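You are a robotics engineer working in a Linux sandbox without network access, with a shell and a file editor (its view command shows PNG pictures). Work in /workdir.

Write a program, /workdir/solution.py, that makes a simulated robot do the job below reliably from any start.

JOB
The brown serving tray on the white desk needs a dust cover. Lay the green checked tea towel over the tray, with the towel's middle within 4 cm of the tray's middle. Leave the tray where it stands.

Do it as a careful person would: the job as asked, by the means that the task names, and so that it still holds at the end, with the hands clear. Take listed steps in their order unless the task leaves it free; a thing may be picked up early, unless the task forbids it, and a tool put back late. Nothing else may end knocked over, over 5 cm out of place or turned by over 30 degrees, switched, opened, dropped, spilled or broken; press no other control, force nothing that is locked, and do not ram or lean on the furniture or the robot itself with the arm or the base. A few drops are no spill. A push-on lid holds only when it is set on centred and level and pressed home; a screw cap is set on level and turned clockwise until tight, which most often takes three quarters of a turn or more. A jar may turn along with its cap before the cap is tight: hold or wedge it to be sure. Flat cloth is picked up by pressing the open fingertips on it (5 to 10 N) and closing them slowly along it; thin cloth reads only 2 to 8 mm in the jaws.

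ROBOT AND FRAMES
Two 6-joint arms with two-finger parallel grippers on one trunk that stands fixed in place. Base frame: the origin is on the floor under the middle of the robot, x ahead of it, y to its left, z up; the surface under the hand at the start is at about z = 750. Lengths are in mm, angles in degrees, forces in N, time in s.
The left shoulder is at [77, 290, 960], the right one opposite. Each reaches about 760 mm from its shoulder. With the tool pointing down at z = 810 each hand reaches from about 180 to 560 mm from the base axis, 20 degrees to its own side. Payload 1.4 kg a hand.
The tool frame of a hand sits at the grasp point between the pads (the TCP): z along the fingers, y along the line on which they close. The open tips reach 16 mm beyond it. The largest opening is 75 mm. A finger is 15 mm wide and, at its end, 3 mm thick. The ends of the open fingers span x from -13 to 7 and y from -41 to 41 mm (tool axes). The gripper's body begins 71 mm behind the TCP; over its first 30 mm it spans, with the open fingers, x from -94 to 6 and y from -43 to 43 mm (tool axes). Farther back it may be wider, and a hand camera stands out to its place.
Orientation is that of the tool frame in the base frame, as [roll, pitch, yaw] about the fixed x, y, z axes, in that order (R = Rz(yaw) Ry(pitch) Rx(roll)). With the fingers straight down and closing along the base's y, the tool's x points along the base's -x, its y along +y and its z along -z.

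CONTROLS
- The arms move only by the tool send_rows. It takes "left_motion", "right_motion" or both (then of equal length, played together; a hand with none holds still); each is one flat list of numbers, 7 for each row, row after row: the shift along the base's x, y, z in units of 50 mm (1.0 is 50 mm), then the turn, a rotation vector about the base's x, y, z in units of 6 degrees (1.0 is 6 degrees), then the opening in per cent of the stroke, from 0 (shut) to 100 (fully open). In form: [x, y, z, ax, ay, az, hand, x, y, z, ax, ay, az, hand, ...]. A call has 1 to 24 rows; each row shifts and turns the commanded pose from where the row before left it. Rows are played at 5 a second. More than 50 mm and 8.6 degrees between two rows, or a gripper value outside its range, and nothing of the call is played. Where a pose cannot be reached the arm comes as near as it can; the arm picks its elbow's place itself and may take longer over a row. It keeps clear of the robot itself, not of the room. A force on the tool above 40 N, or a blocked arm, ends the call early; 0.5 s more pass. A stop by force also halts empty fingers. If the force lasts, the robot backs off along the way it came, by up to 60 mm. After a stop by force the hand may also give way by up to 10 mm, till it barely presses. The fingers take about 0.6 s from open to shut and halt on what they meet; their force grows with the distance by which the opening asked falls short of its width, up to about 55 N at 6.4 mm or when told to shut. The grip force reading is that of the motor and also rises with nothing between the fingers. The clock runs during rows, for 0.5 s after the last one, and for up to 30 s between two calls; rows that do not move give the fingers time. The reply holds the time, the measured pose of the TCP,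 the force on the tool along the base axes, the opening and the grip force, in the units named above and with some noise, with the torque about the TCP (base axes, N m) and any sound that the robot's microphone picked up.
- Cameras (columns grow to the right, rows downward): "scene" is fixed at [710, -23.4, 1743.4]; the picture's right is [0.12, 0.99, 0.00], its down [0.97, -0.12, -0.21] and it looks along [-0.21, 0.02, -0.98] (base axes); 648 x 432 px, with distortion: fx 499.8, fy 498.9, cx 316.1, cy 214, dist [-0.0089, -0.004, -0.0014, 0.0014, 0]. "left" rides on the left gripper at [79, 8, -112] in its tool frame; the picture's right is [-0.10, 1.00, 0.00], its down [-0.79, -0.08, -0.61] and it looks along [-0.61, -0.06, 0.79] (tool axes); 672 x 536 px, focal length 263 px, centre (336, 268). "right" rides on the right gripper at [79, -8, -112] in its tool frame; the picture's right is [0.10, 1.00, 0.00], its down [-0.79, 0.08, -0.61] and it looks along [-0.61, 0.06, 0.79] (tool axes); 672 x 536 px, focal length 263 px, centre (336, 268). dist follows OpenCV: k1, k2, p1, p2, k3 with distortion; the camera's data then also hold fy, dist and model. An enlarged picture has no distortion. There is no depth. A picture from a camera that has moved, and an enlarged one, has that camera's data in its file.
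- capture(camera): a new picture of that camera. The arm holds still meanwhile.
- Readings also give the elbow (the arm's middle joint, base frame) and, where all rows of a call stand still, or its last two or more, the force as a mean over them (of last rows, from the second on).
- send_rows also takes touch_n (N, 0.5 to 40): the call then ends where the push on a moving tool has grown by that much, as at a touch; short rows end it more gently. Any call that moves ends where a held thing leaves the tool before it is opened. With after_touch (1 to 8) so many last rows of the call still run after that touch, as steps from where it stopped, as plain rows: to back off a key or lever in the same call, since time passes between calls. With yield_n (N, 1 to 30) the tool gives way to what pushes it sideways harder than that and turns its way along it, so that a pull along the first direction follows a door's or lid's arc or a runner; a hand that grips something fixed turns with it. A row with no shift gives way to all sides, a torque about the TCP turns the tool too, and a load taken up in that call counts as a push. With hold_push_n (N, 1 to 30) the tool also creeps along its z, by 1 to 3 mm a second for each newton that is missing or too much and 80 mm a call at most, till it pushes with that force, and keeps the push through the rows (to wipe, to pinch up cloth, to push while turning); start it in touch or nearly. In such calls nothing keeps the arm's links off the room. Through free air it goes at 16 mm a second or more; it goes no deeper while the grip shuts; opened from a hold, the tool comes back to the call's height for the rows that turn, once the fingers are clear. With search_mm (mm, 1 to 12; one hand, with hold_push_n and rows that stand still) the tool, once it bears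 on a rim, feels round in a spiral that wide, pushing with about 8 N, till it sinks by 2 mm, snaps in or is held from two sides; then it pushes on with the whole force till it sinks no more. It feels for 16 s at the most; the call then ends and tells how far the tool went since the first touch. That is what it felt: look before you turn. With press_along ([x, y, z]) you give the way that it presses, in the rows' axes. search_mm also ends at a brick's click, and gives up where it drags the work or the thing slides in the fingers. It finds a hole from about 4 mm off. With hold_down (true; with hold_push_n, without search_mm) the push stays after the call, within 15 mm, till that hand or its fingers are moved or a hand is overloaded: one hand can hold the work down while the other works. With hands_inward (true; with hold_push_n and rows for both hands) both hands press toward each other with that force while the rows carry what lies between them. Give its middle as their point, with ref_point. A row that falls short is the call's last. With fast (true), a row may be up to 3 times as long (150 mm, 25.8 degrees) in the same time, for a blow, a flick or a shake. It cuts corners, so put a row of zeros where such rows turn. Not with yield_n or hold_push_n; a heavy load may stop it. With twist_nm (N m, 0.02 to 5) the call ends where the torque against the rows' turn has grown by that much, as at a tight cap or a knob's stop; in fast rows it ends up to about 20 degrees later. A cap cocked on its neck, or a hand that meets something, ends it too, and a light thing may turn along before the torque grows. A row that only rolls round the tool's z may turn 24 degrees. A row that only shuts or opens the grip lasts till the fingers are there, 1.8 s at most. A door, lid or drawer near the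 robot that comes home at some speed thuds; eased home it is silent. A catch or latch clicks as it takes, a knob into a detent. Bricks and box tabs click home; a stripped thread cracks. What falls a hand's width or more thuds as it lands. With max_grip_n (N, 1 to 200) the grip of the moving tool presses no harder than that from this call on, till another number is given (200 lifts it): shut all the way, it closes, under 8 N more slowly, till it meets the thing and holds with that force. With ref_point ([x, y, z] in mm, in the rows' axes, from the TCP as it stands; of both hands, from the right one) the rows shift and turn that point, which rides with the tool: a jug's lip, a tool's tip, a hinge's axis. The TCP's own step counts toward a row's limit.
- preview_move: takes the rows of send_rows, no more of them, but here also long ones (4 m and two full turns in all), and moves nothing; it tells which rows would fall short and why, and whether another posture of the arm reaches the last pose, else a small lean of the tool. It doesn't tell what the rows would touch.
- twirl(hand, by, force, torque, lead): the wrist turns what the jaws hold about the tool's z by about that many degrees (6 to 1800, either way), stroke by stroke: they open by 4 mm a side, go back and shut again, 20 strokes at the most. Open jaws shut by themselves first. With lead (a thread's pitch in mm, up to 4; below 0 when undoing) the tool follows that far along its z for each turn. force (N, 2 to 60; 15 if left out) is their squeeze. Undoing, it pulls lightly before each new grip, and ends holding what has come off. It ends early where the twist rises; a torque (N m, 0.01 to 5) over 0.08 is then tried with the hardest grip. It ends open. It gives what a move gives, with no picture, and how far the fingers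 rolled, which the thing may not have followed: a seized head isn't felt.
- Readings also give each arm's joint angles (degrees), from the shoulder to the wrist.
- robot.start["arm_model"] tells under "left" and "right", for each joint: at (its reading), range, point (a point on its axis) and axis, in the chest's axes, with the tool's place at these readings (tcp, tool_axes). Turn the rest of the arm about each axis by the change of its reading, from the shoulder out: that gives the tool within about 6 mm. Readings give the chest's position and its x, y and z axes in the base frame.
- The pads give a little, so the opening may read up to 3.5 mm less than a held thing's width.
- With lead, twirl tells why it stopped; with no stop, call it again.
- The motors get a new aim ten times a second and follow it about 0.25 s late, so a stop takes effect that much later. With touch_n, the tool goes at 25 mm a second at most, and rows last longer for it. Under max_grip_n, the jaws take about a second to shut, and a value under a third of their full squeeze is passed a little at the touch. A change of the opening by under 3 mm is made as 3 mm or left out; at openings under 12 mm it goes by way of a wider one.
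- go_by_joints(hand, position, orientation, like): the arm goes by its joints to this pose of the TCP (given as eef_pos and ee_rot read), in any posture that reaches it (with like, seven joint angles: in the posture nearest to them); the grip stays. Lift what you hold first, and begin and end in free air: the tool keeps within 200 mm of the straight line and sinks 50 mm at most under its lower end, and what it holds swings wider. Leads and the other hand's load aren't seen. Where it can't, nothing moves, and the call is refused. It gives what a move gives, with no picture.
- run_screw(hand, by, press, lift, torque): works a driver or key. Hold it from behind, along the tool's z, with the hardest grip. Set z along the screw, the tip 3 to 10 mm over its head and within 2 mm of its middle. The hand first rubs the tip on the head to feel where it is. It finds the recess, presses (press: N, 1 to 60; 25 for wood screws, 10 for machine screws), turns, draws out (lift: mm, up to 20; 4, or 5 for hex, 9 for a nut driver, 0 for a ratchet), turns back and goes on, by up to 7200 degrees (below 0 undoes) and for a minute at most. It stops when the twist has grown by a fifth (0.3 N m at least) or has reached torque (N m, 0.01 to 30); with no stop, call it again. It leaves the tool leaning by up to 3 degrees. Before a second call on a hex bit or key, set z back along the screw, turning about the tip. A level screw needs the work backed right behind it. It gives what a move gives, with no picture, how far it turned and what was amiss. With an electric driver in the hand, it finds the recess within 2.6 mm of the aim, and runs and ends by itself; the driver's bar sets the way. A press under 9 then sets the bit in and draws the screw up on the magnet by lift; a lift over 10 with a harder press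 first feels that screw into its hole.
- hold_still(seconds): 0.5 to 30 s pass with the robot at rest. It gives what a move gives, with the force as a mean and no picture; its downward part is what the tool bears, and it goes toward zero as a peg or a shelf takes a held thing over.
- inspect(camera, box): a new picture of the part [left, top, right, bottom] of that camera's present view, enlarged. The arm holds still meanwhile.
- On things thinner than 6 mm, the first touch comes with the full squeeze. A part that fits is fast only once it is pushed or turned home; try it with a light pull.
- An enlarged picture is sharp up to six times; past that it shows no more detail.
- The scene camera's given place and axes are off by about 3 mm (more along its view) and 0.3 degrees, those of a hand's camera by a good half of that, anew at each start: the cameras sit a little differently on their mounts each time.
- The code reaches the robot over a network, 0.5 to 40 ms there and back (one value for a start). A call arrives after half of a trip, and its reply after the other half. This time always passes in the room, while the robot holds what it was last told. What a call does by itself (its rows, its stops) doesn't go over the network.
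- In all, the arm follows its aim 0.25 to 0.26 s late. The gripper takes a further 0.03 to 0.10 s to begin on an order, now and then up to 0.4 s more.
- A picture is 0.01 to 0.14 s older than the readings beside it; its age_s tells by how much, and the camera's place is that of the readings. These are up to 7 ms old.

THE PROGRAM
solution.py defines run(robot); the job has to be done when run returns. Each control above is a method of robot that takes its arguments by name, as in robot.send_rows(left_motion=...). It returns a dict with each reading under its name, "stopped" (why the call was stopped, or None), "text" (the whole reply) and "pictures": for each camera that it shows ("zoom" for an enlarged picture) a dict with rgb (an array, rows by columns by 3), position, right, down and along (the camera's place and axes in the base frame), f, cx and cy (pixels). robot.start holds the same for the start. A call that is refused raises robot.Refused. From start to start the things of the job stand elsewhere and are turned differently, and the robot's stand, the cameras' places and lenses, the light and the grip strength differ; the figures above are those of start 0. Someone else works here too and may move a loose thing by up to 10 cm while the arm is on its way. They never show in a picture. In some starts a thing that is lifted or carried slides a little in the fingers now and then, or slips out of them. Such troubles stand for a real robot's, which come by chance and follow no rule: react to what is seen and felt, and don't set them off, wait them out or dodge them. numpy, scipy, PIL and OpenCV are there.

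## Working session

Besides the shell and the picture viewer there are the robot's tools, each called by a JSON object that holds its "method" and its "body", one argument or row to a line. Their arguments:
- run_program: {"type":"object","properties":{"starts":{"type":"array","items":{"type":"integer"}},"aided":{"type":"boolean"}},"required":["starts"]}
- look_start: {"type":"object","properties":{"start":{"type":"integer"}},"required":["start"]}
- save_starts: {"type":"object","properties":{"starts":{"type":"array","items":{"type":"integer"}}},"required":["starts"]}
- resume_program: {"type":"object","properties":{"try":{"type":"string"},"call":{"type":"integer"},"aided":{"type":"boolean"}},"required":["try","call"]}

Start 0 reads:
clock: 0.0
left_eef_pos: [308.9, 123.9, 994.9]
left_ee_rot: [-179.5, 0.1, 179.8]
left_wrist_force: [0.2, 0.5, -0.5]
left_moment: [-0.02, 0.0, 0.0]
left_width: 74.9
left_finger_force: 0.1
left_joint angles: [30.8, 15.2, 0.0, 83.9, 80.6, 89.6, 30.7]
left_elbow: [137.0, 253.8, 1214.8]
right_eef_pos: [373.5, -129.1, 929.0]
right_ee_rot: [-179.8, 0.3, -179.9]
right_wrist_force: [-0.6, 0.0, 0.0]
right_moment: [0.0, -0.03, -0.01]
right_width: 74.9
right_finger_force: 0.0
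right_joint angles: [25.7, 28.1, 0.0, 81.0, 70.7, 90.3, 25.6]
right_elbow: [190.0, -237.0, 1192.9]
chest position: [-0.1, -0.1, 960.2]
chest axes: [[1.0, 0.0, 0.0], [0.0, 1.0, 0.0], [0.0, 0.0, 1.0]]
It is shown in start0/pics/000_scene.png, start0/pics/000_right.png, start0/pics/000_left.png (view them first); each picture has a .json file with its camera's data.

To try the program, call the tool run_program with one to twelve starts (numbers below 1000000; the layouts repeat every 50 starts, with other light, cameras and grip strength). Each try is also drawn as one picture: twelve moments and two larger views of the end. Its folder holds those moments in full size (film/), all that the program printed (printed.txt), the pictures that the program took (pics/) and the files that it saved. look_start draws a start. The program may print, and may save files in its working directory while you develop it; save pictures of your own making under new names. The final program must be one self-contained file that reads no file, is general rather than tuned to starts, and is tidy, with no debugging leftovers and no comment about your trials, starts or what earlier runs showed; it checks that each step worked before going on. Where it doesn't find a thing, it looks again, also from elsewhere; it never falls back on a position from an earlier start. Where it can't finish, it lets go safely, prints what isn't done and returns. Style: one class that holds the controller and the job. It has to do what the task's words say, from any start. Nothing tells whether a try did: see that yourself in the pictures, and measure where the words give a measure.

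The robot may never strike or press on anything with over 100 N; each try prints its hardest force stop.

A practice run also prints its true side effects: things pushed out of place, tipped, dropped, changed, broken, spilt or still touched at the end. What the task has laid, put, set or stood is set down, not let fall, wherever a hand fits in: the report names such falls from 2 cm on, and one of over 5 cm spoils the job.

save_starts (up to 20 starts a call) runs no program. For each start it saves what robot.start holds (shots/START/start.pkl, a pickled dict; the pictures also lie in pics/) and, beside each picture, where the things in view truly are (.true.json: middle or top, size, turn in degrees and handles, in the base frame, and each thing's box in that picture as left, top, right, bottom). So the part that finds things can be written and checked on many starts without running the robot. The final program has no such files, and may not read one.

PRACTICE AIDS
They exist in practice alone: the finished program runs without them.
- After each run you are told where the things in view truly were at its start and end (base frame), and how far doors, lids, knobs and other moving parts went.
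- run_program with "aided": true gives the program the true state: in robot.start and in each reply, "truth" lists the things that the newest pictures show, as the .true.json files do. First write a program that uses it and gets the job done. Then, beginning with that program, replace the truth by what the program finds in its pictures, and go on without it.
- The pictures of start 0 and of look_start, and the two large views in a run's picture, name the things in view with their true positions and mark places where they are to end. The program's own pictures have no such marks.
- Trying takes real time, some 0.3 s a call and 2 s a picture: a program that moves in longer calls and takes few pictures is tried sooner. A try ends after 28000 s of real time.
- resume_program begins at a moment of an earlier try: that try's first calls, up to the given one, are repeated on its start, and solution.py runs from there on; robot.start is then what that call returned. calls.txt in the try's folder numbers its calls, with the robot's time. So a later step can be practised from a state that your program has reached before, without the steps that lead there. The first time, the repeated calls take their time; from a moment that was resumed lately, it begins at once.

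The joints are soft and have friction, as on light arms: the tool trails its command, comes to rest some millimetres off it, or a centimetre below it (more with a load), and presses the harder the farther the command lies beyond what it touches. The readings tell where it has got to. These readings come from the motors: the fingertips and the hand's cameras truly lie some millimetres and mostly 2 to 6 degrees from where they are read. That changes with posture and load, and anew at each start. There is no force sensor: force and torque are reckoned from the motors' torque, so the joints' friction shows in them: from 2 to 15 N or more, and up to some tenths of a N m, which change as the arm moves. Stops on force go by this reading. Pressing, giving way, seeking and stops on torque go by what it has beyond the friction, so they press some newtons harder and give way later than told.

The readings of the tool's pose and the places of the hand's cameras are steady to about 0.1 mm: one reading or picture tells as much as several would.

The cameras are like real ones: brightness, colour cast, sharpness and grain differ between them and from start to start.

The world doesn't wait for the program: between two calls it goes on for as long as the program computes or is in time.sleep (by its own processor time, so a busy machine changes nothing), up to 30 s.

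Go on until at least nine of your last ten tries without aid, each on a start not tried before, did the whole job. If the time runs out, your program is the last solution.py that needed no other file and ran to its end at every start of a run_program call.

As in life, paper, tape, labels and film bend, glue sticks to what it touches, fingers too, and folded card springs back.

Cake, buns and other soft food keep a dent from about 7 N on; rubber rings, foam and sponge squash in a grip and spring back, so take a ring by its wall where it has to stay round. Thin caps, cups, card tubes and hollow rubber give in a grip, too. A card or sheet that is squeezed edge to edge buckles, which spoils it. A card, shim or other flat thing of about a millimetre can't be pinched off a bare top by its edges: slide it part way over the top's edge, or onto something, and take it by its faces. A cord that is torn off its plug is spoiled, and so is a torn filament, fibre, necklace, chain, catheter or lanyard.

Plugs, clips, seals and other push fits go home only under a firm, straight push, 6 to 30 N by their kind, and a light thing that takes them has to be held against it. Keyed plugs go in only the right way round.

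```bash
cd /workdir; ls -laR . | head -50; cat start0/pics/*.json; nproc; python3 -c "import cv2, numpy, scipy; print(cv2.__version__, numpy.__version__, scipy.__version__)"; pip list 2>/dev/null | head -50
```

```text
.:
total 16
drwxr-xr-x  4 agent agent 4096 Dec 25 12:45 .
drwxr-xr-x 22 root  root  4096 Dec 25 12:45 ..
drwxr-xr-x  2 agent agent 4096 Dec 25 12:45 pics
drwxr-xr-x  3 agent agent 4096 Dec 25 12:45 start0

./pics:
total 8
drwxr-xr-x 2 agent agent 4096 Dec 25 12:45 .
drwxr-xr-x 4 agent agent 4096 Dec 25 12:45 ..

./start0:
total 12
drwxr-xr-x 3 agent agent 4096 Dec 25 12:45 .
drwxr-xr-x 4 agent agent 4096 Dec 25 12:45 ..
drwxr-xr-x 2 agent agent 4096 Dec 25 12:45 pics

./start0/pics:
total 1200
drwxr-xr-x 2 agent agent   4096 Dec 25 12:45 .
drwxr-xr-x 3 agent agent   4096 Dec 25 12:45 ..
-rw-r--r-- 1 agent agent    198 Jan  1  1970 000_left.json
-rw-r--r-- 1 agent agent 403639 Jan  1  1970 000_left.png
-rw-r--r-- 1 agent agent    195 Jan  1  1970 000_right.json
-rw-r--r-- 1 agent agent 444549 Jan  1  1970 000_right.png
-rw-r--r-- 1 agent agent    274 Jan  1  1970 000_scene.json
-rw-r--r-- 1 agent agent 353313 Jan  1  1970 000_scene.png
{"position": [230.0, 132.0, 1107.3], "right": [0.1013, 0.9948, -0.0093], "down": [0.7864, -0.0743, 0.6132], "along": [0.6094, -0.0695, -0.7898], "f": 263.1, "cx": 336.0, "cy": 268.0, "age_s": 0.025}{"position": [293.9, -136.9, 1041.6], "right": [-0.0991, 0.9951, -0.004], "down": [0.7837, 0.0805, 0.616], "along": [0.6133, 0.0579, -0.7878], "f": 263.1, "cx": 336.0, "cy": 268.0, "age_s": 0.03}{"position": [710.0, -23.4, 1743.4], "right": [0.1198, 0.9928, 0.0], "down": [0.9714, -0.1172, -0.2067], "along": [-0.2052, 0.0248, -0.9784], "f": 499.8, "cx": 316.1, "cy": 214.0, "fy": 498.9, "dist": [-0.0089, -0.004, -0.0014, 0.0014, 0],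 "model": "radial", "age_s": 0.097}2
4.12.0 2.3.5 1.16.1
```

View /workdir/start0/pics/000_scene.png

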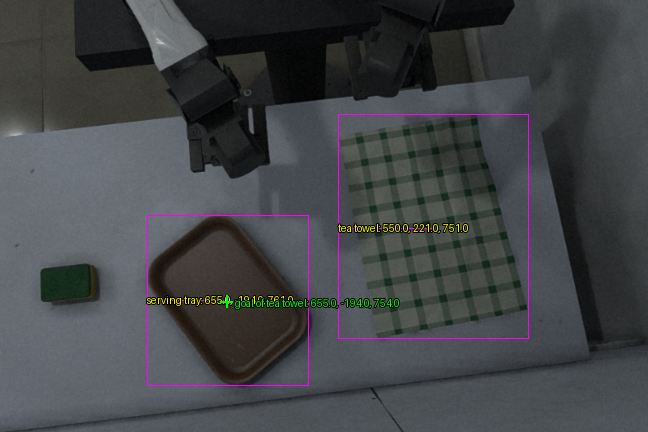

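View /workdir/start0/pics/000_right.png

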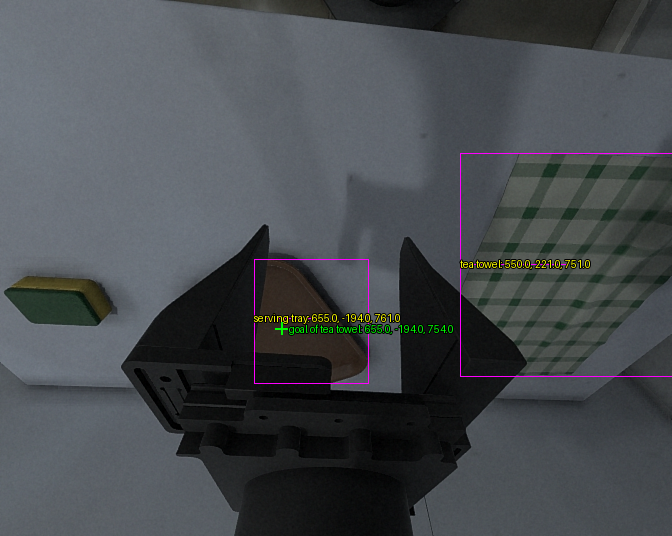

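View /workdir/start0/pics/000_left.png

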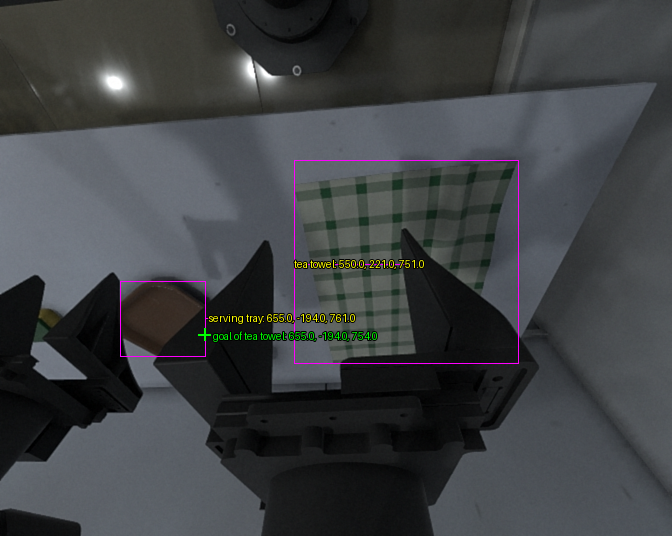

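{"method": "save_starts", "body": {
  "starts": [0,1,2,3,4,5,6,7,8,9,10,11,12,13,14,15,16,17,18,19]
}}

```text
shots/0: start.pkl, pics/000_scene.true.json, pics/000_right.true.json, pics/000_left.true.json
shots/1: start.pkl, pics/000_scene.true.json, pics/000_right.true.json, pics/000_left.true.json
shots/2: start.pkl, pics/000_scene.true.json, pics/000_right.true.json, pics/000_left.true.json
shots/3: start.pkl, pics/000_scene.true.json, pics/000_right.true.json, pics/000_left.true.json
shots/4: start.pkl, pics/000_scene.true.json, pics/000_right.true.json, pics/000_left.true.json
shots/5: start.pkl, pics/000_scene.true.json, pics/000_right.true.json, pics/000_left.true.json
shots/6: start.pkl, pics/000_scene.true.json, pics/000_right.true.json, pics/000_left.true.json
shots/7: start.pkl, pics/000_scene.true.json, pics/000_right.true.json, pics/000_left.true.json
shots/8: start.pkl, pics/000_scene.true.json, pics/000_right.true.json, pics/000_left.true.json
shots/9: start.pkl, pics/000_scene.true.json, pics/000_right.true.json, pics/000_left.true.json
shots/10: start.pkl, pics/000_scene.true.json, pics/000_right.true.json, pics/000_left.true.json
shots/11: start.pkl, pics/000_scene.true.json, pics/000_right.true.json, pics/000_left.true.json
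shots/12: start.pkl, pics/000_scene.true.json, pics/000_right.true.json, pics/000_left.true.json
shots/13: start.pkl, pics/000_scene.true.json, pics/000_right.true.json, pics/000_left.true.json
shots/14: start.pkl, pics/000_scene.true.json, pics/000_right.true.json, pics/000_left.true.json
shots/15: start.pkl, pics/000_scene.true.json, pics/000_right.true.json, pics/000_left.true.json
shots/16: start.pkl, pics/000_scene.true.json, pics/000_right.true.json, pics/000_left.true.json
shots/17: start.pkl, pics/000_scene.true.json, pics/000_right.true.json, pics/000_left.true.json
shots/18: start.pkl, pics/000_scene.true.json, pics/000_right.true.json, pics/000_left.true.json
shots/19: start.pkl, pics/000_scene.true.json, pics/000_right.true.json, pics/000_left.true.json
```

```bash
cd /workdir; ls shots/0 shots/0/pics; cat shots/0/pics/000_scene.true.json; python3 -c "
import pickle
d=pickle.load(open('shots/0/start.pkl','rb'))
for k,v in d.items():
    if k=='pictures':
        for c,p in v.items(): print(c,{a:(b if a!='rgb' else b.shape) for a,b in p.items()})
    else: print(k,':',v)
"
python3 -c "
import cv2,numpy as np
for g in range(2):
    ims=[cv2.imread(f'shots/{i}/pics/000_scene.png') for i in range(g*10,g*10+10)]
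    for i,im in enumerate(ims): cv2.putText(im,str(g*10+i),(5,25),0,0.9,(0,255,255),2)
    ims+= [np.zeros_like(ims[0])]*2
    cv2.imwrite(f'pics/m{g}.png',np.vstack([np.hstack(ims[r*3:r*3+3]) for r in range(4)]))
"
```

```text
shots/0:
pics
start.pkl

shots/0/pics:
000_left.json
000_left.png
000_left.true.json
000_right.json
000_right.png
000_right.true.json
000_scene.json
000_scene.png
000_scene.true.json
{"time_s": 0.0, "things": [{"name": "tea towel", "centre": [550.0, 221.0, 751.0], "corners": [[766.0, 85.0, 754.0], [748.0, 382.0, 752.0], [337.0, 357.0, 752.0], [350.0, 62.0, 751.0]], "top_z": 762.0, "own_corners": [[337.0, 357.0, 752.0], [350.0, 62.0, 751.0], [766.0, 85.0, 754.0], [748.0, 382.0, 752.0]], "lies_open": 0.99, "box": [338, 114, 528, 338]}, {"name": "tray", "top": [655.0, -194.0, 754.0], "size": [240.0, 150.0], "yaw": -147.0}, {"name": "serving tray", "centre": [655.0, -194.0, 761.0], "size": [300.0, 210.0, 22.0], "yaw": -147.0, "tilt": 0, "foot_top_z": [750.0, 772.0], "box": [147, 215, 308, 385]}]}stopped : None
text : clock: 0.0
left_eef_pos: [308.9, 123.9, 994.9]
left_ee_rot: [-179.5, 0.1, 179.8]
left_wrist_force: [0.2, 0.5, -0.5]
left_moment: [-0.02, 0.0, 0.0]
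left_width: 74.9
left_finger_force: 0.1
left_joint angles: [30.8, 15.2, 0.0, 83.9, 80.6, 89.6, 30.7]
left_elbow: [137.0, 253.8, 1214.8]
right_eef_pos: [373.5, -129.1, 929.0]
right_ee_rot: [-179.8, 0.3, -179.9]
right_wrist_force: [-0.6, 0.0, 0.0]
right_moment: [0.0, -0.03, -0.01]
right_width: 74.9
right_finger_force: 0.0
right_joint angles: [25.7, 28.1, 0.0, 81.0, 70.7, 90.3, 25.6]
right_elbow: [190.0, -237.0, 1192.9]
chest position: [-0.1, -0.1, 960.2]
chest axes: [[1.0, 0.0, 0.0], [0.0, 1.0, 0.0], [0.0, 0.0, 1.0]]
clock : 0.0
left_eef_pos : [308.9, 123.9, 994.9]
left_ee_rot : [-179.5, 0.1, 179.8]
left_wrist_force : [0.2, 0.5, -0.5]
left_moment : [-0.02, 0.0, 0.0]
left_width : 74.9
left_finger_force : 0.1
left_joint angles : [30.8, 15.2, 0.0, 83.9, 80.6, 89.6, 30.7]
left_elbow : [137.0, 253.8, 1214.8]
right_eef_pos : [373.5, -129.1, 929.0]
right_ee_rot : [-179.8, 0.3, -179.9]
right_wrist_force : [-0.6, 0.0, 0.0]
right_moment : [0.0, -0.03, -0.01]
right_width : 74.9
right_finger_force : 0.0
right_joint angles : [25.7, 28.1, 0.0, 81.0, 70.7, 90.3, 25.6]
right_elbow : [190.0, -237.0, 1192.9]
chest position : [-0.1, -0.1, 960.2]
chest axes : [[1.0, 0.0, 0.0], [0.0, 1.0, 0.0], [0.0, 0.0, 1.0]]
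scene {'position': array([ 710. ,  -23.4, 1743.4]), 'right': array([0.1198, 0.9928, 0.    ]), 'down': array([ 0.9714, -0.1172, -0.2067]), 'along': array([-0.2052,  0.0248, -0.9784]), 'f': 499.8, 'cx': 316.1, 'cy': 214.0, 'fy': 498.9, 'dist': array([-0.0089, -0.004 , -0.0014,  0.0014,  0.    ]), 'model': 'radial', 'age_s': 0.097, 'rgb': (432, 648, 3)}
right {'position': array([ 293.9, -136.9, 1041.6]), 'right': array([-0.0991,  0.9951, -0.004 ]), 'down': array([0.7837, 0.0805, 0.616 ]), 'along': array([ 0.6133,  0.0579, -0.7878]), 'f': 263.1, 'cx': 336.0, 'cy': 268.0, 'age_s': 0.03, 'rgb': (536, 672, 3)}
left {'position': array([ 230. ,  132. , 1107.3]), 'right': array([ 0.1013,  0.9948, -0.0093]), 'down': array([ 0.7864, -0.0743,  0.6132]), 'along': array([ 0.6094, -0.0695, -0.7898]), 'f': 263.1, 'cx': 336.0, 'cy': 268.0, 'age_s': 0.025, 'rgb': (536, 672, 3)}
arm_model : {'left': {'at': [30.84, 15.19, 0.0, 83.92, 80.58, 89.59, 30.67], 'range': [[-148.0, 173.0], [-88.0, 118.0], [0.0, 0.0], [2.0, 175.0], [-88.0, 88.0], [2.0, 178.0], [-118.0, 118.0]], 'point': [[60.0, 300.0, -40.9], [77.2, 289.7, 0.0], [77.2, 289.7, 0.0], [136.6, 254.3, 254.8], [352.4, 125.4, 275.2], [386.7, 105.0, 201.4], [352.8, 124.9, 165.9]], 'axis': [[0.0, 0.0, -1.0], [0.5126, 0.8586, 0.0], [0.0, 0.0, 0.0], [0.5126, 0.8586, 0.0], [0.5126, 0.8586, 0.0], [0.8586, -0.5126, 0.0054], [-0.001, 0.0089, 1.0]], 'slides': [False, False, False, False, False, False, False], 'tcp': [308.9, 123.9, 34.9], 'tool_axes': [[-1.0, 0.0028, -0.001], [0.0028, 1.0, -0.0088], [0.001, -0.0089, -1.0]]}, 'right': {'at': [25.7, 28.08, 0.0, 81.01, 70.69, 90.29, 25.56], 'range': [[-148.0, 173.0], [-88.0, 118.0], [0.0, 0.0], [2.0, 175.0], [-88.0, 88.0], [2.0, 178.0], [-118.0, 118.0]], 'point': [[60.0, -300.0, -40.9], [78.0, -291.3, 0.0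], [78.0, -291.3, 0.0], [190.0, -237.4, 232.9], [416.3, -128.5, 209.5], [452.1, -111.2, 135.6], [416.8, -128.5, 100.2]], 'axis': [[0.0, 0.0, 1.0], [-0.4337, 0.901, 0.0], [0.0, 0.0, 0.0], [-0.4337, 0.901, 0.0], [-0.4337, 0.901, 0.0], [-0.901, -0.4337, -0.0038], [0.0056, -0.0029, -1.0]], 'slides': [False, False, False, False, False, False, False], 'tcp': [373.5, -129.0, -31.1], 'tool_axes': [[-1.0, -0.0025, -0.0056], [-0.0025, 1.0, -0.0029], [0.0056, -0.0029, -1.0]]}}
```

View /workdir/pics/m0.png

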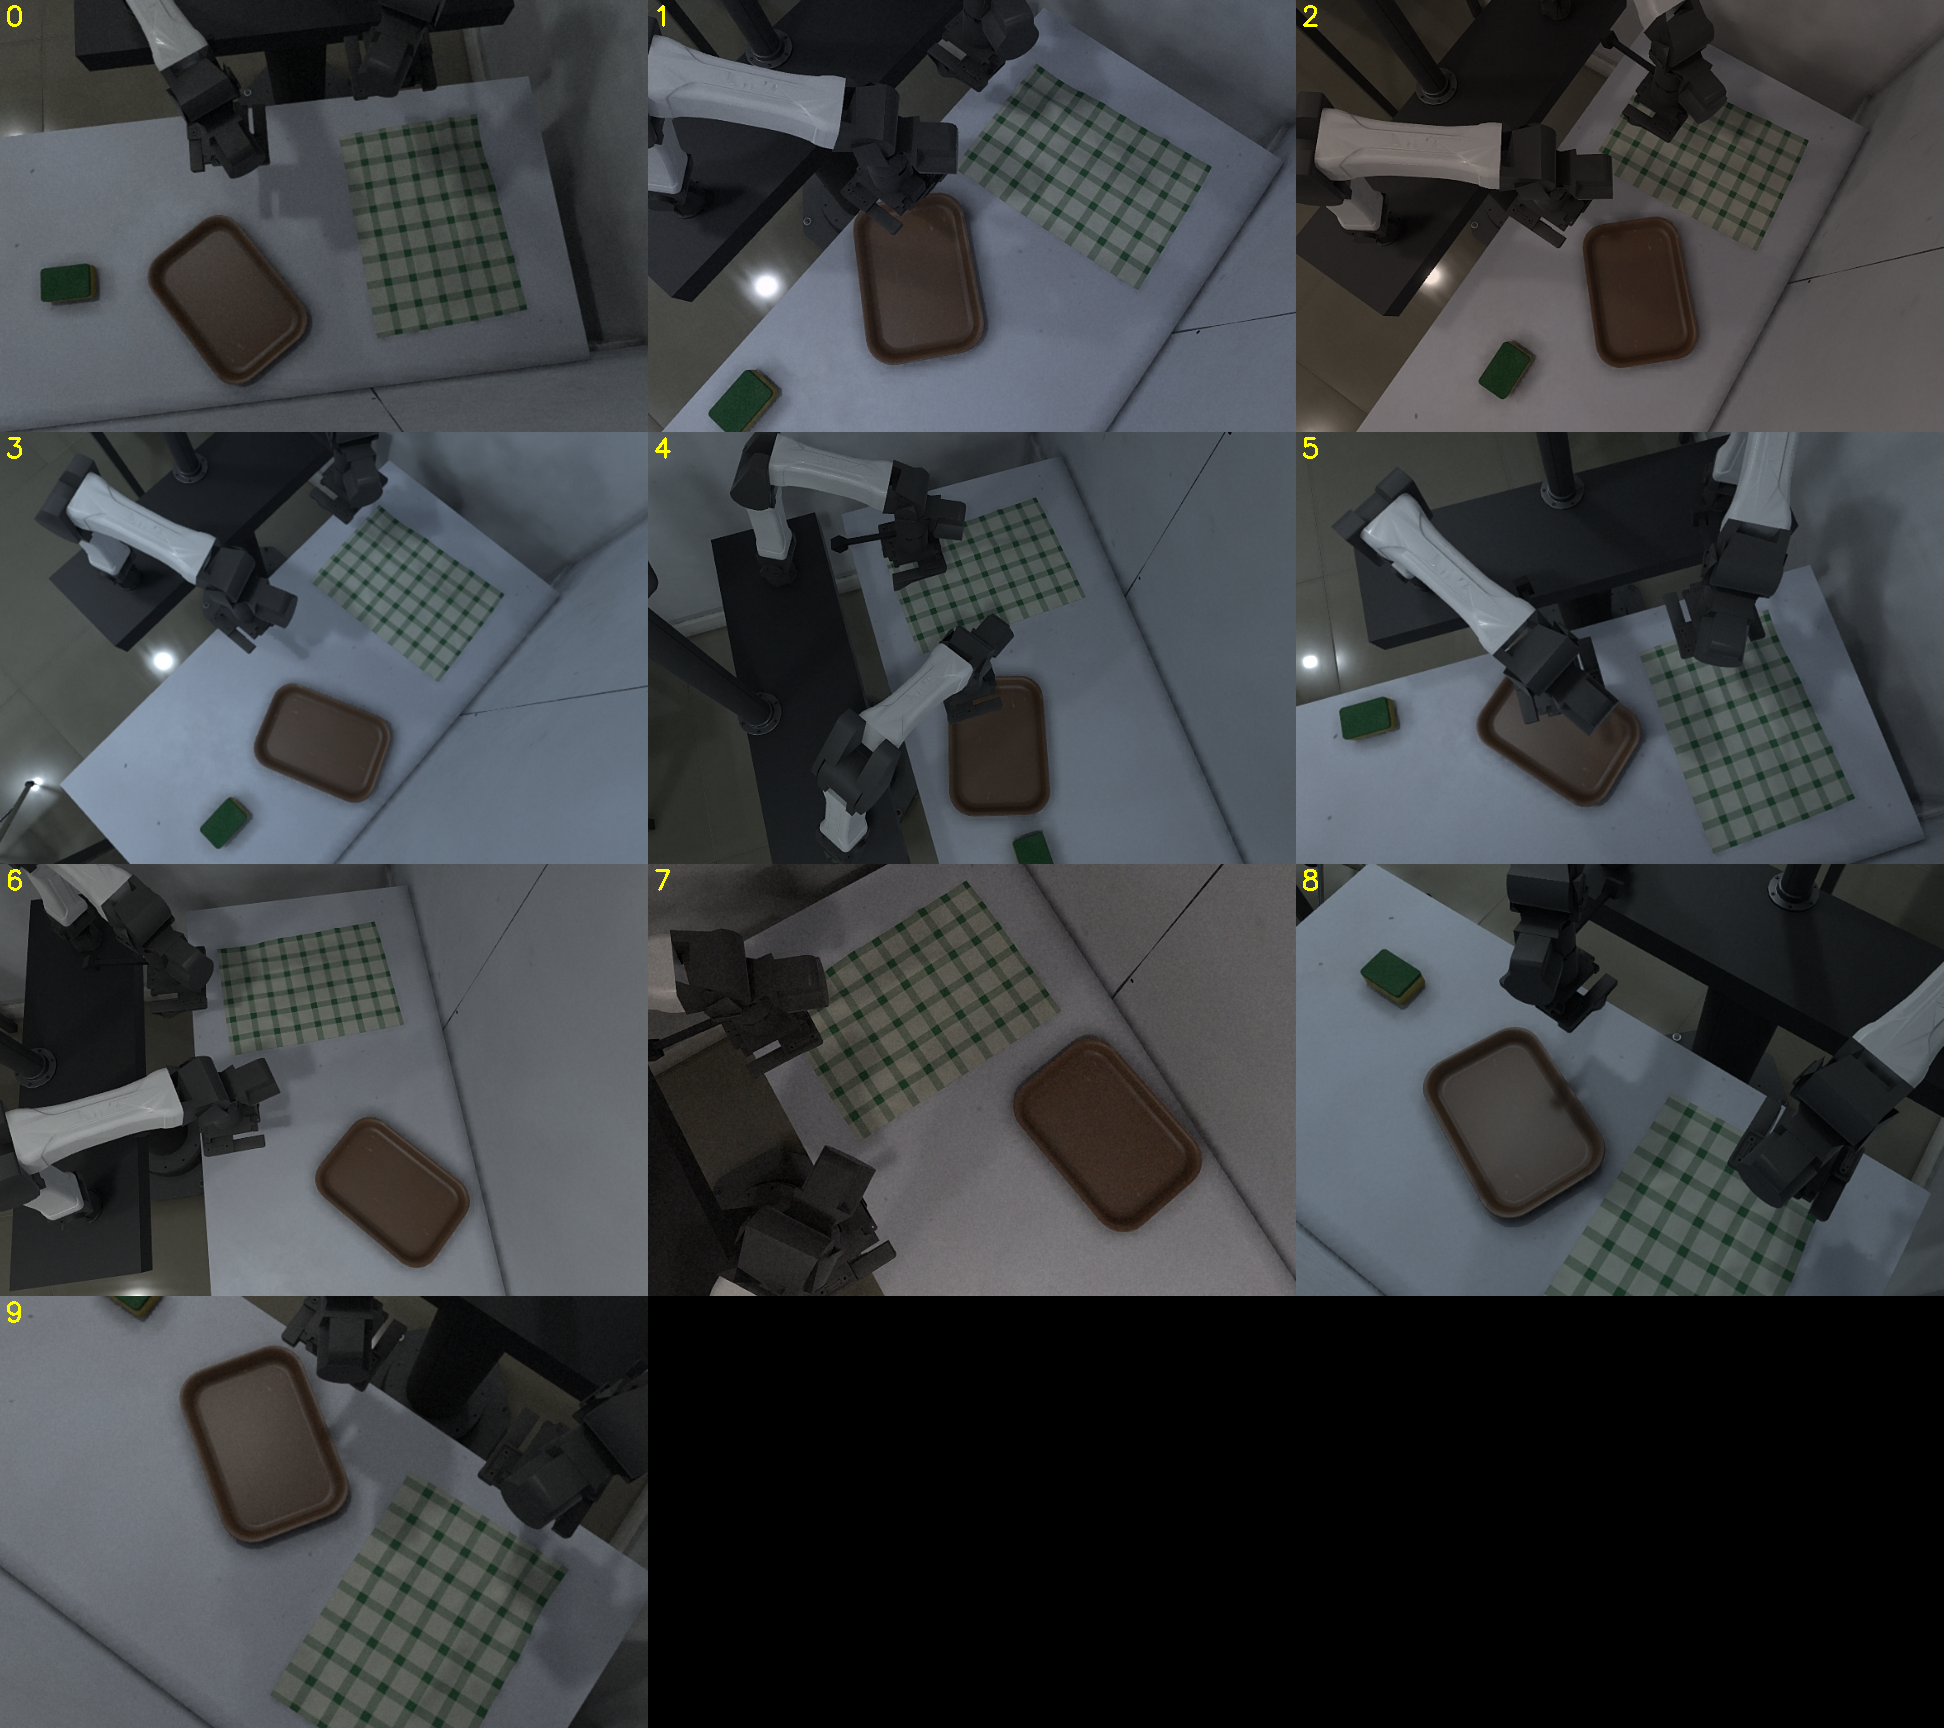

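View /workdir/pics/m1.png

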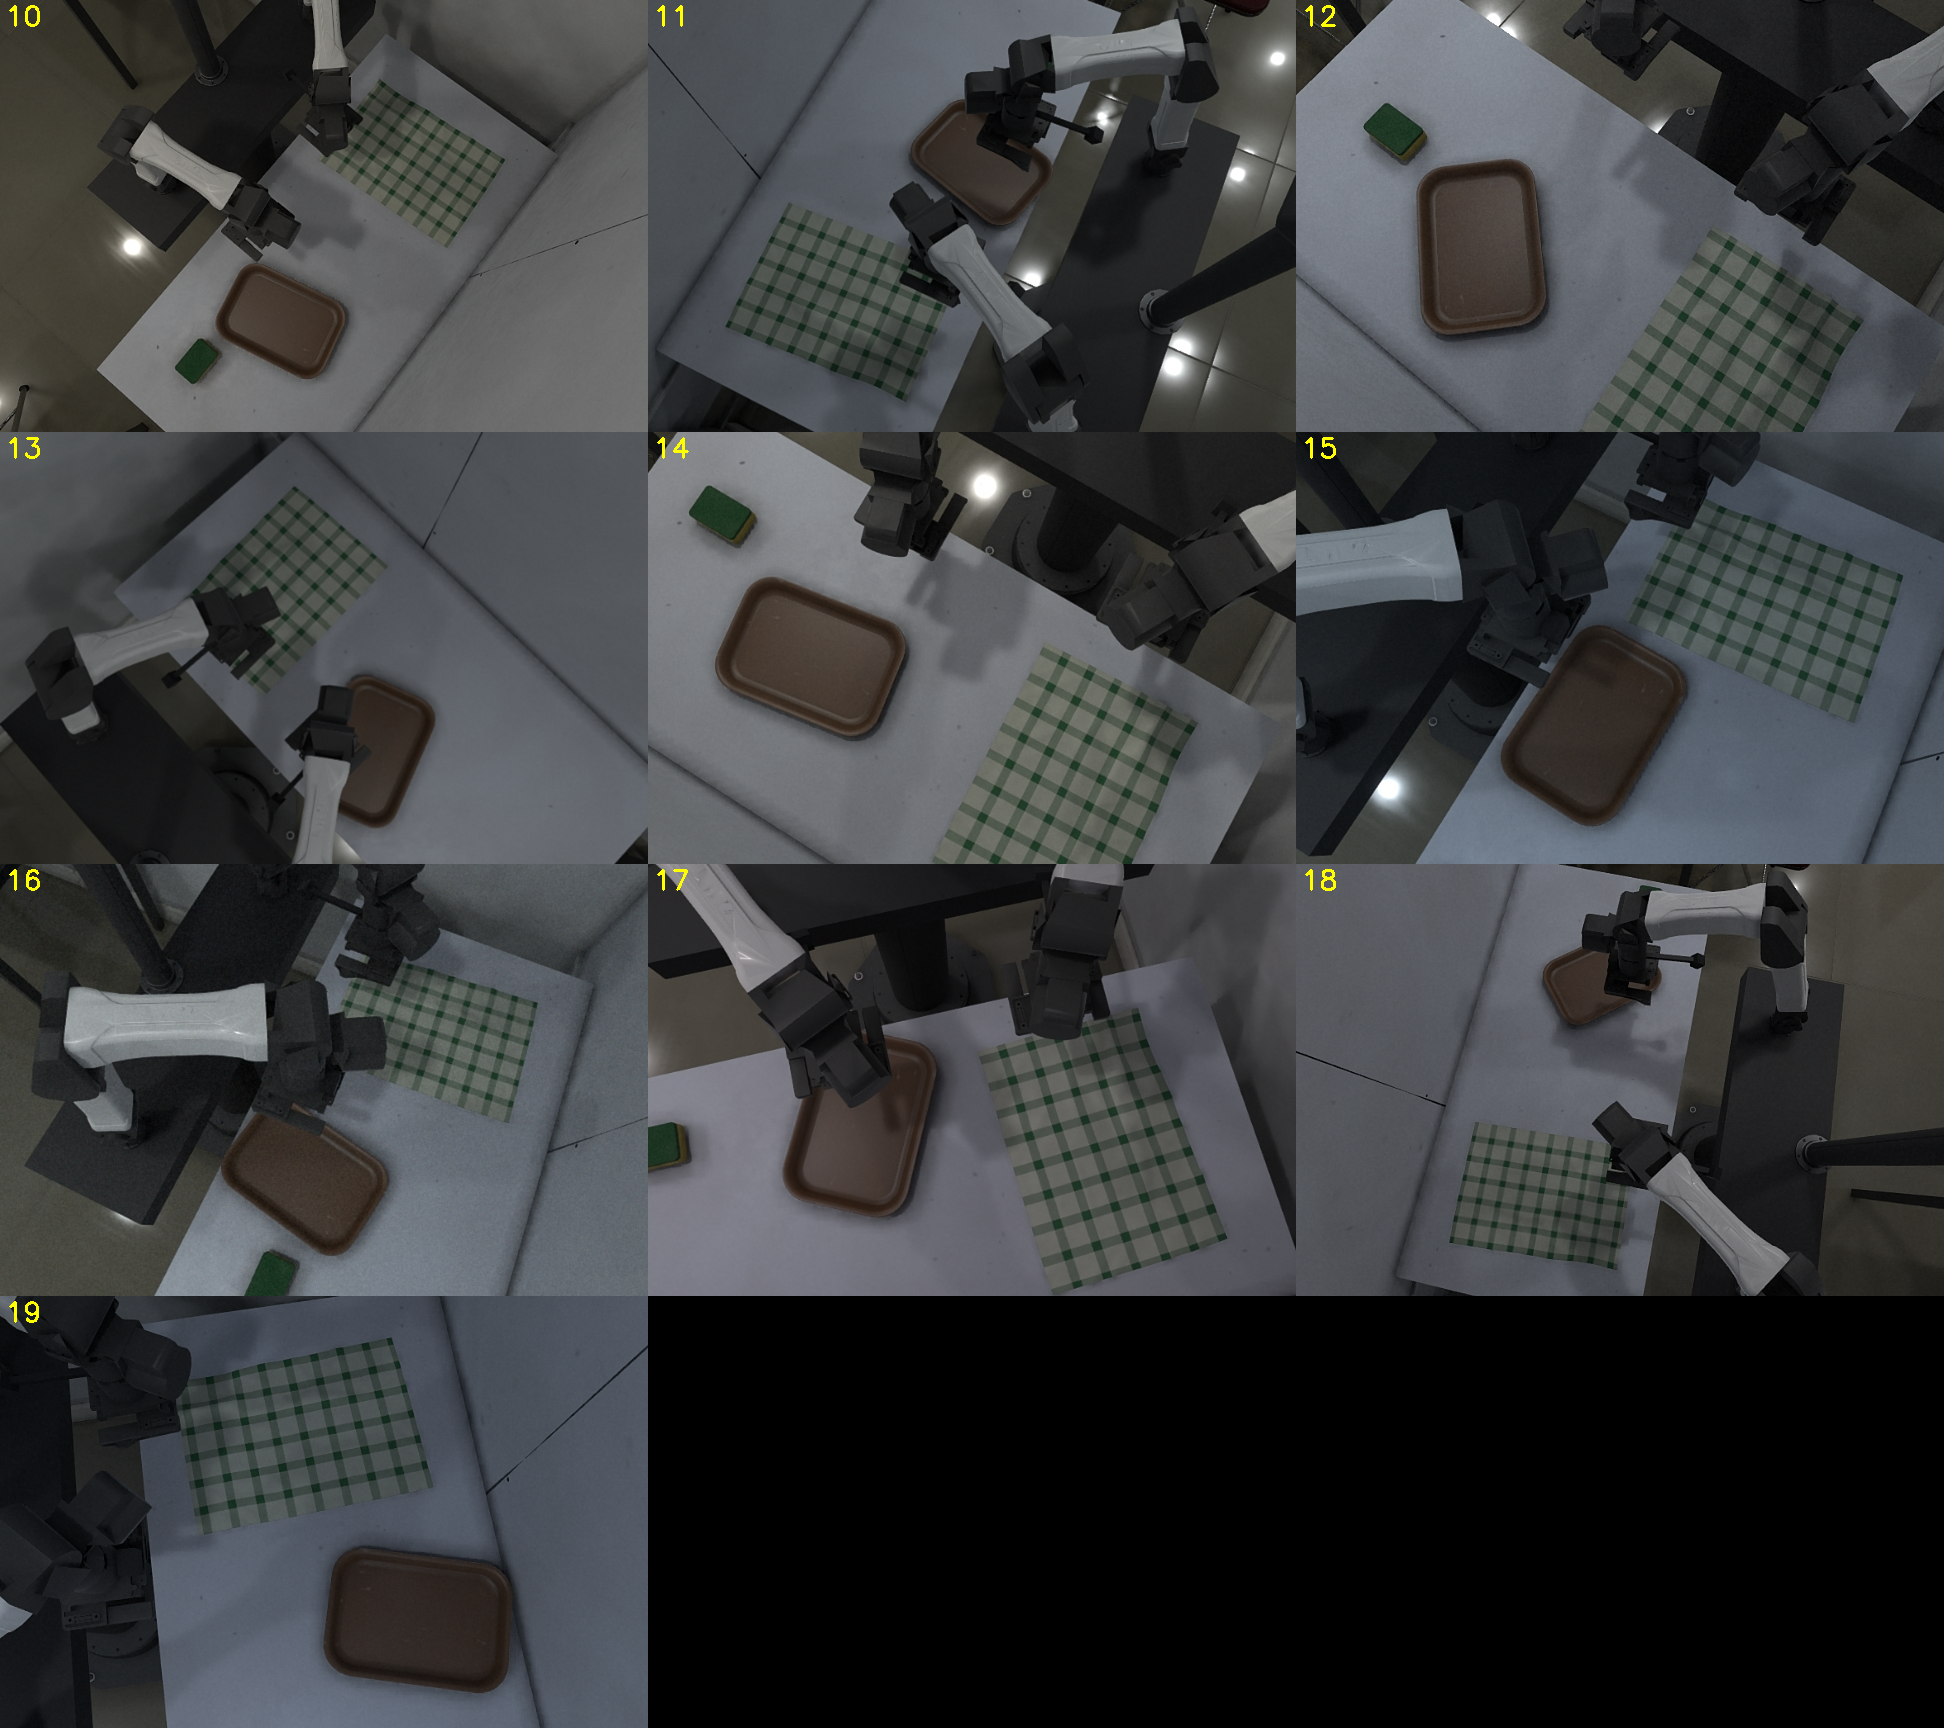

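{"method": "save_starts", "body": {
  "starts": [20,21,22,23,24,25,26,27,28,29,30,31,32,33,34,35,36,37,38,39]
}}

```text
shots/20: start.pkl, pics/000_scene.true.json, pics/000_right.true.json, pics/000_left.true.json
shots/21: start.pkl, pics/000_scene.true.json, pics/000_right.true.json, pics/000_left.true.json
shots/22: start.pkl, pics/000_scene.true.json, pics/000_right.true.json, pics/000_left.true.json
shots/23: start.pkl, pics/000_scene.true.json, pics/000_right.true.json, pics/000_left.true.json
shots/24: start.pkl, pics/000_scene.true.json, pics/000_right.true.json, pics/000_left.true.json
shots/25: start.pkl, pics/000_scene.true.json, pics/000_right.true.json, pics/000_left.true.json
shots/26: start.pkl, pics/000_scene.true.json, pics/000_right.true.json, pics/000_left.true.json
shots/27: start.pkl, pics/000_scene.true.json, pics/000_right.true.json, pics/000_left.true.json
shots/28: start.pkl, pics/000_scene.true.json, pics/000_right.true.json, pics/000_left.true.json
shots/29: start.pkl, pics/000_scene.true.json, pics/000_right.true.json, pics/000_left.true.json
shots/30: start.pkl, pics/000_scene.true.json, pics/000_right.true.json, pics/000_left.true.json
shots/31: start.pkl, pics/000_scene.true.json, pics/000_right.true.json, pics/000_left.true.json
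shots/32: start.pkl, pics/000_scene.true.json, pics/000_right.true.json, pics/000_left.true.json
shots/33: start.pkl, pics/000_scene.true.json, pics/000_right.true.json, pics/000_left.true.json
shots/34: start.pkl, pics/000_scene.true.json, pics/000_right.true.json, pics/000_left.true.json
shots/35: start.pkl, pics/000_scene.true.json, pics/000_right.true.json, pics/000_left.true.json
shots/36: start.pkl, pics/000_scene.true.json, pics/000_right.true.json, pics/000_left.true.json
shots/37: start.pkl, pics/000_scene.true.json, pics/000_right.true.json, pics/000_left.true.json
shots/38: start.pkl, pics/000_scene.true.json, pics/000_right.true.json, pics/000_left.true.json
shots/39: start.pkl, pics/000_scene.true.json, pics/000_right.true.json, pics/000_left.true.json
```

{"method": "save_starts", "body": {
  "starts": [40,41,42,43,44,45,46,47,48,49]
}}

```text
shots/40: start.pkl, pics/000_scene.true.json, pics/000_right.true.json, pics/000_left.true.json
shots/41: start.pkl, pics/000_scene.true.json, pics/000_right.true.json, pics/000_left.true.json
shots/42: start.pkl, pics/000_scene.true.json, pics/000_right.true.json, pics/000_left.true.json
shots/43: start.pkl, pics/000_scene.true.json, pics/000_right.true.json, pics/000_left.true.json
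shots/44: start.pkl, pics/000_scene.true.json, pics/000_right.true.json, pics/000_left.true.json
shots/45: start.pkl, pics/000_scene.true.json, pics/000_right.true.json, pics/000_left.true.json
shots/46: start.pkl, pics/000_scene.true.json, pics/000_right.true.json, pics/000_left.true.json
shots/47: start.pkl, pics/000_scene.true.json, pics/000_right.true.json, pics/000_left.true.json
shots/48: start.pkl, pics/000_scene.true.json, pics/000_right.true.json, pics/000_left.true.json
shots/49: start.pkl, pics/000_scene.true.json, pics/000_right.true.json, pics/000_left.true.json
```

```bash
cd /workdir; cat > stats.py <<'E'
import json,pickle,numpy as np,glob
for i in range(50):
    th={}
    for c in ['left','right','scene']:
        for t in json.load(open(f'shots/{i}/pics/000_{c}.true.json'))['things']: th[t['name']]=t
    d=pickle.load(open(f'shots/{i}/start.pkl','rb'))
    tw=th['tea towel'];tr=th['serving tray']
    c=np.array(tw['own_corners']); e=c[2]-c[1]
    s=d['pictures']['scene']
    print(i,'tw',tw['centre'],'yaw%.0f'%np.degrees(np.arctan2(e[1],e[0])),'%.0fx%.0f'%(np.linalg.norm(e),np.linalg.norm(c[1]-c[0])),tw['top_z'],'tray',tr['centre'],'yaw%.0f'%((tr['yaw']+90)%180-90),tr['size'],'cam',s['position'].round(),s['f'],s['rgb'].shape[:2],[k for k in th if k not in('tea towel','tray','serving tray')])
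E
python3 stats.py
```

```text
0 tw [550.0, 221.0, 751.0] yaw3 417x295 762.0 tray [655.0, -194.0, 761.0] yaw33 [300.0, 210.0, 22.0] cam [ 710.  -23. 1743.] 499.8 (432, 648) []
1 tw [550.0, 221.0, 751.0] yaw3 417x295 762.0 tray [434.0, -147.0, 761.0] yaw-41 [300.0, 210.0, 22.0] cam [ 604. -216. 1659.] 496.5 (432, 648) ['sponge']
2 tw [500.0, 221.0, 751.0] yaw3 417x295 762.0 tray [542.0, -125.0, 761.0] yaw-49 [300.0, 210.0, 22.0] cam [ 528. -219. 1692.] 436.5 (432, 648) ['sponge']
3 tw [550.0, 171.0, 751.0] yaw3 417x295 762.0 tray [653.0, -265.0, 761.0] yaw21 [300.0, 210.0, 22.0] cam [ 634. -268. 1744.] 402.1 (432, 648) []
4 tw [500.0, 221.0, 751.0] yaw3 417x295 762.0 tray [404.0, -186.0, 761.0] yaw74 [300.0, 210.0, 22.0] cam [ 267. -388. 2016.] 589.0 (432, 648) ['sponge']
5 tw [500.0, 221.0, 751.0] yaw3 417x295 762.0 tray [407.0, -136.0, 761.0] yaw42 [300.0, 210.0, 22.0] cam [ 507.  -53. 1695.] 462.4 (432, 648) []
6 tw [550.0, 171.0, 751.0] yaw3 417x295 762.0 tray [663.0, -342.0, 761.0] yaw-48 [300.0, 210.0, 22.0] cam [ 496. -395. 1784.] 469.4 (432, 648) []Traceback (most recent call last):
  File "/workdir/stats.py", line 7, in <module>
    tw=th['tea towel'];tr=th['serving tray']
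                          ~~^^^^^^^^^^^^^^^^
KeyError: 'serving tray'
```

```bash
cd /workdir; cat > stats.py <<'E'
import json,pickle,numpy as np,glob
for i in range(50):
    th={}
    for c in ['left','right','scene']:
        for t in json.load(open(f'shots/{i}/pics/000_{c}.true.json'))['things']: th[t['name']]=t
    d=pickle.load(open(f'shots/{i}/start.pkl','rb'))
    tw=th.get('tea towel');tr=th.get('serving tray');s=d['pictures']['scene']
    o=[i]
    if tw:
        c=np.array(tw['own_corners']); e=c[2]-c[1]
        o+=['tw',tw['centre'][:2],'yaw%.0f'%np.degrees(np.arctan2(e[1],e[0])),'%.0fx%.0f'%(np.linalg.norm(e),np.linalg.norm(c[1]-c[0]))]
    if tr: o+=['tray',tr['centre'][:2],'yaw%.0f'%((tr['yaw']+90)%180-90)]
    else: o+=[th.get('tray')]
    o+=['cam',s['position'].round(),s['f'],th.get('sponge',{}).get('centre')]
    print(*o)
E
python3 stats.py; cat shots/7/pics/000_scene.true.json;  cat shots/1/pics/000_scene.true.json
```

```text
0 tw [550.0, 221.0] yaw3 417x295 tray [655.0, -194.0] yaw33 cam [ 710.  -23. 1743.] 499.8 None
1 tw [550.0, 221.0] yaw3 417x295 tray [434.0, -147.0] yaw-41 cam [ 604. -216. 1659.] 496.5 [346.0, -500.0, 766.0]
2 tw [500.0, 221.0] yaw3 417x295 tray [542.0, -125.0] yaw-49 cam [ 528. -219. 1692.] 436.5 [400.0, -405.0, 766.0]
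3 tw [550.0, 171.0] yaw3 417x295 tray [653.0, -265.0] yaw21 cam [ 634. -268. 1744.] 402.1 None
4 tw [500.0, 221.0] yaw3 417x295 tray [404.0, -186.0] yaw74 cam [ 267. -388. 2016.] 589.0 [400.0, -432.0, 766.0]
5 tw [500.0, 221.0] yaw3 417x295 tray [407.0, -136.0] yaw42 cam [ 507.  -53. 1695.] 462.4 None
6 tw [550.0, 171.0] yaw3 417x295 tray [663.0, -342.0] yaw-48 cam [ 496. -395. 1784.] 469.4 None
7 tw [600.0, 171.0] yaw3 417x295 {'name': 'tray', 'top': [766.0, -185.0, 754.0], 'size': [240.0, 150.0], 'yaw': -81.0} cam [ 520. -129. 1754.] 589.0 None
8 tw [550.0, 171.0] yaw3 417x295 tray [538.0, -172.0] yaw67 cam [ 725.  151. 1647.] 589.0 [450.0, -518.0, 766.0]
9 tw [600.0, 221.0] yaw3 417x295 tray [502.0, -156.0] yaw56 cam [ 657.   54. 1682.] 589.0 [414.0, -500.0, 766.0]
10 tw [500.0, 171.0] yaw3 417x295 tray [497.0, -380.0] yaw13 cam [ 583. -344. 2111.] 525.0 [400.0, -587.0, 766.0]
11 tw [550.0, 221.0] yaw3 417x295 tray [415.0, -185.0] yaw-16 cam [ 221.  340. 1996.] 589.0 [383.0, -500.0, 766.0]
12 tw [600.0, 271.0] yaw3 417x295 tray [673.0, -188.0] yaw45 cam [ 741.  147. 1743.] 589.0 None
13 tw [550.0, 271.0] yaw3 417x295 tray [439.0, -135.0] yaw21 cam [ 348.  -61. 2066.] 589.0 None
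14 tw [600.0, 221.0] yaw3 417x295 tray [630.0, -271.0] yaw-81 cam [ 603.   16. 1760.] 586.4 [500.0, -543.0, 766.0]
15 tw [550.0, 271.0] yaw3 417x295 tray [396.0, -68.0] yaw88 cam [ 511. -212. 1645.] 552.6 None
16 tw [500.0, 171.0] yaw3 417x295 tray [375.0, -230.0] yaw-11 cam [ 443. -321. 1665.] 455.4 [400.0, -436.0, 766.0]
17 tw [600.0, 221.0] yaw3 417x295 tray [473.0, -154.0] yaw-26 cam [ 648.  -20. 1678.] 555.0 [441.0, -500.0, 766.0]
18 tw [550.0, 221.0] yaw3 417x295 tray [531.0, -376.0] yaw39 cam [ 397.  120. 1779.] 397.4 [450.0, -624.0, 766.0]
19 tw [550.0, 171.0] yaw3 417x295 {'name': 'tray', 'top': [693.0, -185.0, 754.0], 'size': [240.0, 150.0], 'yaw': -17.0} cam [ 518. -208. 1748.] 589.0 None
20 tw [500.0, 221.0] yaw3 417x295 tray [445.0, -400.0] yaw-5 cam [ 533. -172. 2147.] 589.0 None
21 tw [500.0, 221.0] yaw3 417x295 tray [556.0, -239.0] yaw-58 cam [ 498. -159. 1759.] 389.2 None
22 tw [550.0, 171.0] yaw3 417x295 tray [522.0, -255.0] yaw-78 cam [ 717.   -5. 1677.] 589.0 [450.0, -595.0, 766.0]
23 tw [550.0, 271.0] yaw3 417x295 tray [714.0, -136.0] yaw61 cam [ 599.  -98. 1768.] 459.4 None
24 tw [550.0, 221.0] yaw3 417x295 tray [617.0, -470.0] yaw88 cam [ 700. -223. 1836.] 418.6 None
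25 tw [550.0, 221.0] yaw3 417x295 tray [477.0, -95.0] yaw16 cam [ 302.  143. 1664.] 589.0 [371.0, -500.0, 766.0]
26 tw [550.0, 221.0] yaw3 417x295 tray [457.0, -195.0] yaw-64 cam [ 539.  237. 1660.] 478.7 None
27 tw [600.0, 271.0] yaw3 417x295 tray [550.0, -217.0] yaw-34 cam [ 741. -157. 1712.] 470.7 None
28 tw [500.0, 271.0] yaw3 417x295 tray [404.0, -258.0] yaw-68 cam [ 396. -376. 1710.] 405.0 None
29 tw [550.0, 171.0] yaw3 417x295 tray [536.0, -218.0] yaw-76 cam [ 629. -137. 1700.] 451.7 None
30 tw [550.0, 271.0] yaw3 417x295 tray [491.0, -260.0] yaw88 cam [ 287. -300. 1712.] 440.3 None
31 tw [550.0, 221.0] yaw3 417x295 tray [536.0, -150.0] yaw-40 cam [ 530. -250. 1683.] 433.9 None
32 tw [600.0, 171.0] yaw3 417x295 tray [527.0, -449.0] yaw11 cam [ 618. -330. 1791.] 387.7 None
33 tw [550.0, 171.0] yaw3 417x295 tray [503.0, -244.0] yaw85 cam [ 375. -380. 1666.] 474.7 None
34 tw [600.0, 271.0] yaw3 417x295 tray [482.0, -251.0] yaw-20 cam [ 519.   63. 1751.] 397.4 None
35 tw [550.0, 171.0] yaw3 417x295 tray [435.0, -228.0] yaw47 cam [ 519.  144. 1684.] 484.2 None
36 tw [600.0, 271.0] yaw3 417x295 tray [561.0, -315.0] yaw-5 cam [ 285. -445. 2064.] 589.0 [500.0, -494.0, 766.0]
37 tw [550.0, 271.0] yaw3 417x295 {'name': 'tray', 'top': [689.0, -138.0, 754.0], 'size': [240.0, 150.0], 'yaw': -71.0} cam [ 675. -238. 1727.] 407.0 None
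38 tw [600.0, 221.0] yaw3 417x295 tray [434.0, -116.0] yaw-82 cam [ 521.  276. 1645.] 574.9 None
39 tw [500.0, 271.0] yaw3 417x295 tray [498.0, -202.0] yaw-3 cam [ 435. -472. 1982.] 589.0 None
40 tw [500.0, 271.0] yaw3 417x295 tray [596.0, -178.0] yaw-32 cam [ 405.  -27. 1763.] 589.0 [400.0, -409.0, 766.0]
41 tw [500.0, 221.0] yaw3 417x295 tray [608.0, -194.0] yaw39 cam [ 652.  219. 1703.] 589.0 None
42 tw [550.0, 171.0] yaw3 417x295 tray [477.0, -237.0] yaw20 cam [ 534.   69. 1703.] 483.5 None
43 tw [550.0, 271.0] yaw3 417x295 tray [644.0, -94.0] yaw66 cam [ 612. -109. 1732.] 433.8 None
44 tw [550.0, 271.0] yaw3 417x295 tray [395.0, -211.0] yaw-47 cam [ 154.  167. 1714.] 571.2 [450.0, -528.0, 766.0]
45 tw [600.0, 221.0] yaw3 417x295 {'name': 'tray', 'top': [591.0, -275.0, 754.0], 'size': [240.0, 150.0], 'yaw': 158.0} cam [ 441. -120. 1781.] 486.5 None
46 tw [500.0, 271.0] yaw3 417x295 tray [570.0, -227.0] yaw-7 cam [ 588. -216. 1731.] 390.9 [400.0, -481.0, 766.0]
47 tw [550.0, 221.0] yaw3 417x295 tray [503.0, -224.0] yaw75 cam [ 670. -261. 1674.] 473.3 [309.0, -500.0, 766.0]
48 tw [600.0, 171.0] yaw3 417x295 {'name': 'tray', 'top': [707.0, -243.0, 754.0], 'size': [240.0, 150.0], 'yaw': 108.0} cam [ 479. -197. 1766.] 589.0 None
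49 tw [500.0, 221.0] yaw3 417x295 tray [374.0, -196.0] yaw40 cam [ 476. -220. 1700.] 444.2 [298.0, -500.0, 766.0]
{"time_s": 0.0, "things": [{"name": "tea towel", "centre": [600.0, 171.0, 751.0], "corners": [[816.0, 35.0, 754.0], [798.0, 331.0, 752.0], [387.0, 307.0, 752.0], [400.0, 12.0, 751.0]], "top_z": 762.0, "own_corners": [[387.0, 307.0, 752.0], [400.0, 12.0, 751.0], [816.0, 35.0, 754.0], [798.0, 331.0, 752.0]], "lies_open": 0.99, "box": [156, 16, 413, 278]}, {"name": "tray", "top": [766.0, -185.0, 754.0], "size": [240.0, 150.0], "yaw": -81.0}]}{"time_s": 0.0, "things": [{"name": "tea towel", "centre": [550.0, 221.0, 751.0], "corners": [[766.0, 85.0, 754.0], [748.0, 382.0, 752.0], [337.0, 357.0, 752.0], [350.0, 62.0, 751.0]], "top_z": 762.0, "own_corners": [[337.0, 357.0, 752.0], [350.0, 62.0, 751.0], [766.0, 85.0, 754.0], [748.0, 382.0, 752.0]], "lies_open": 0.99, "box": [310, 64, 563, 290]}, {"name": "tray", "top": [434.0, -147.0, 754.0], "size": [240.0, 150.0], "yaw": -41.0}, {"name": "serving tray", "centre": [434.0, -147.0, 761.0], "size": [300.0, 210.0, 22.0], "yaw": -41.0, "tilt": 0, "foot_top_z": [750.0, 772.0], "box": [205, 193, 336, 365]}, {"name": "sponge", "centre": [346.0, -500.0, 766.0], "corners": [[376.0, -545.0, 753.0], [376.0, -455.0, 753.0], [316.0, -455.0, 753.0], [316.0, -545.0, 779.0]], "top_z": 782.0, "box": [60, 370, 130, 437]}]}
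```

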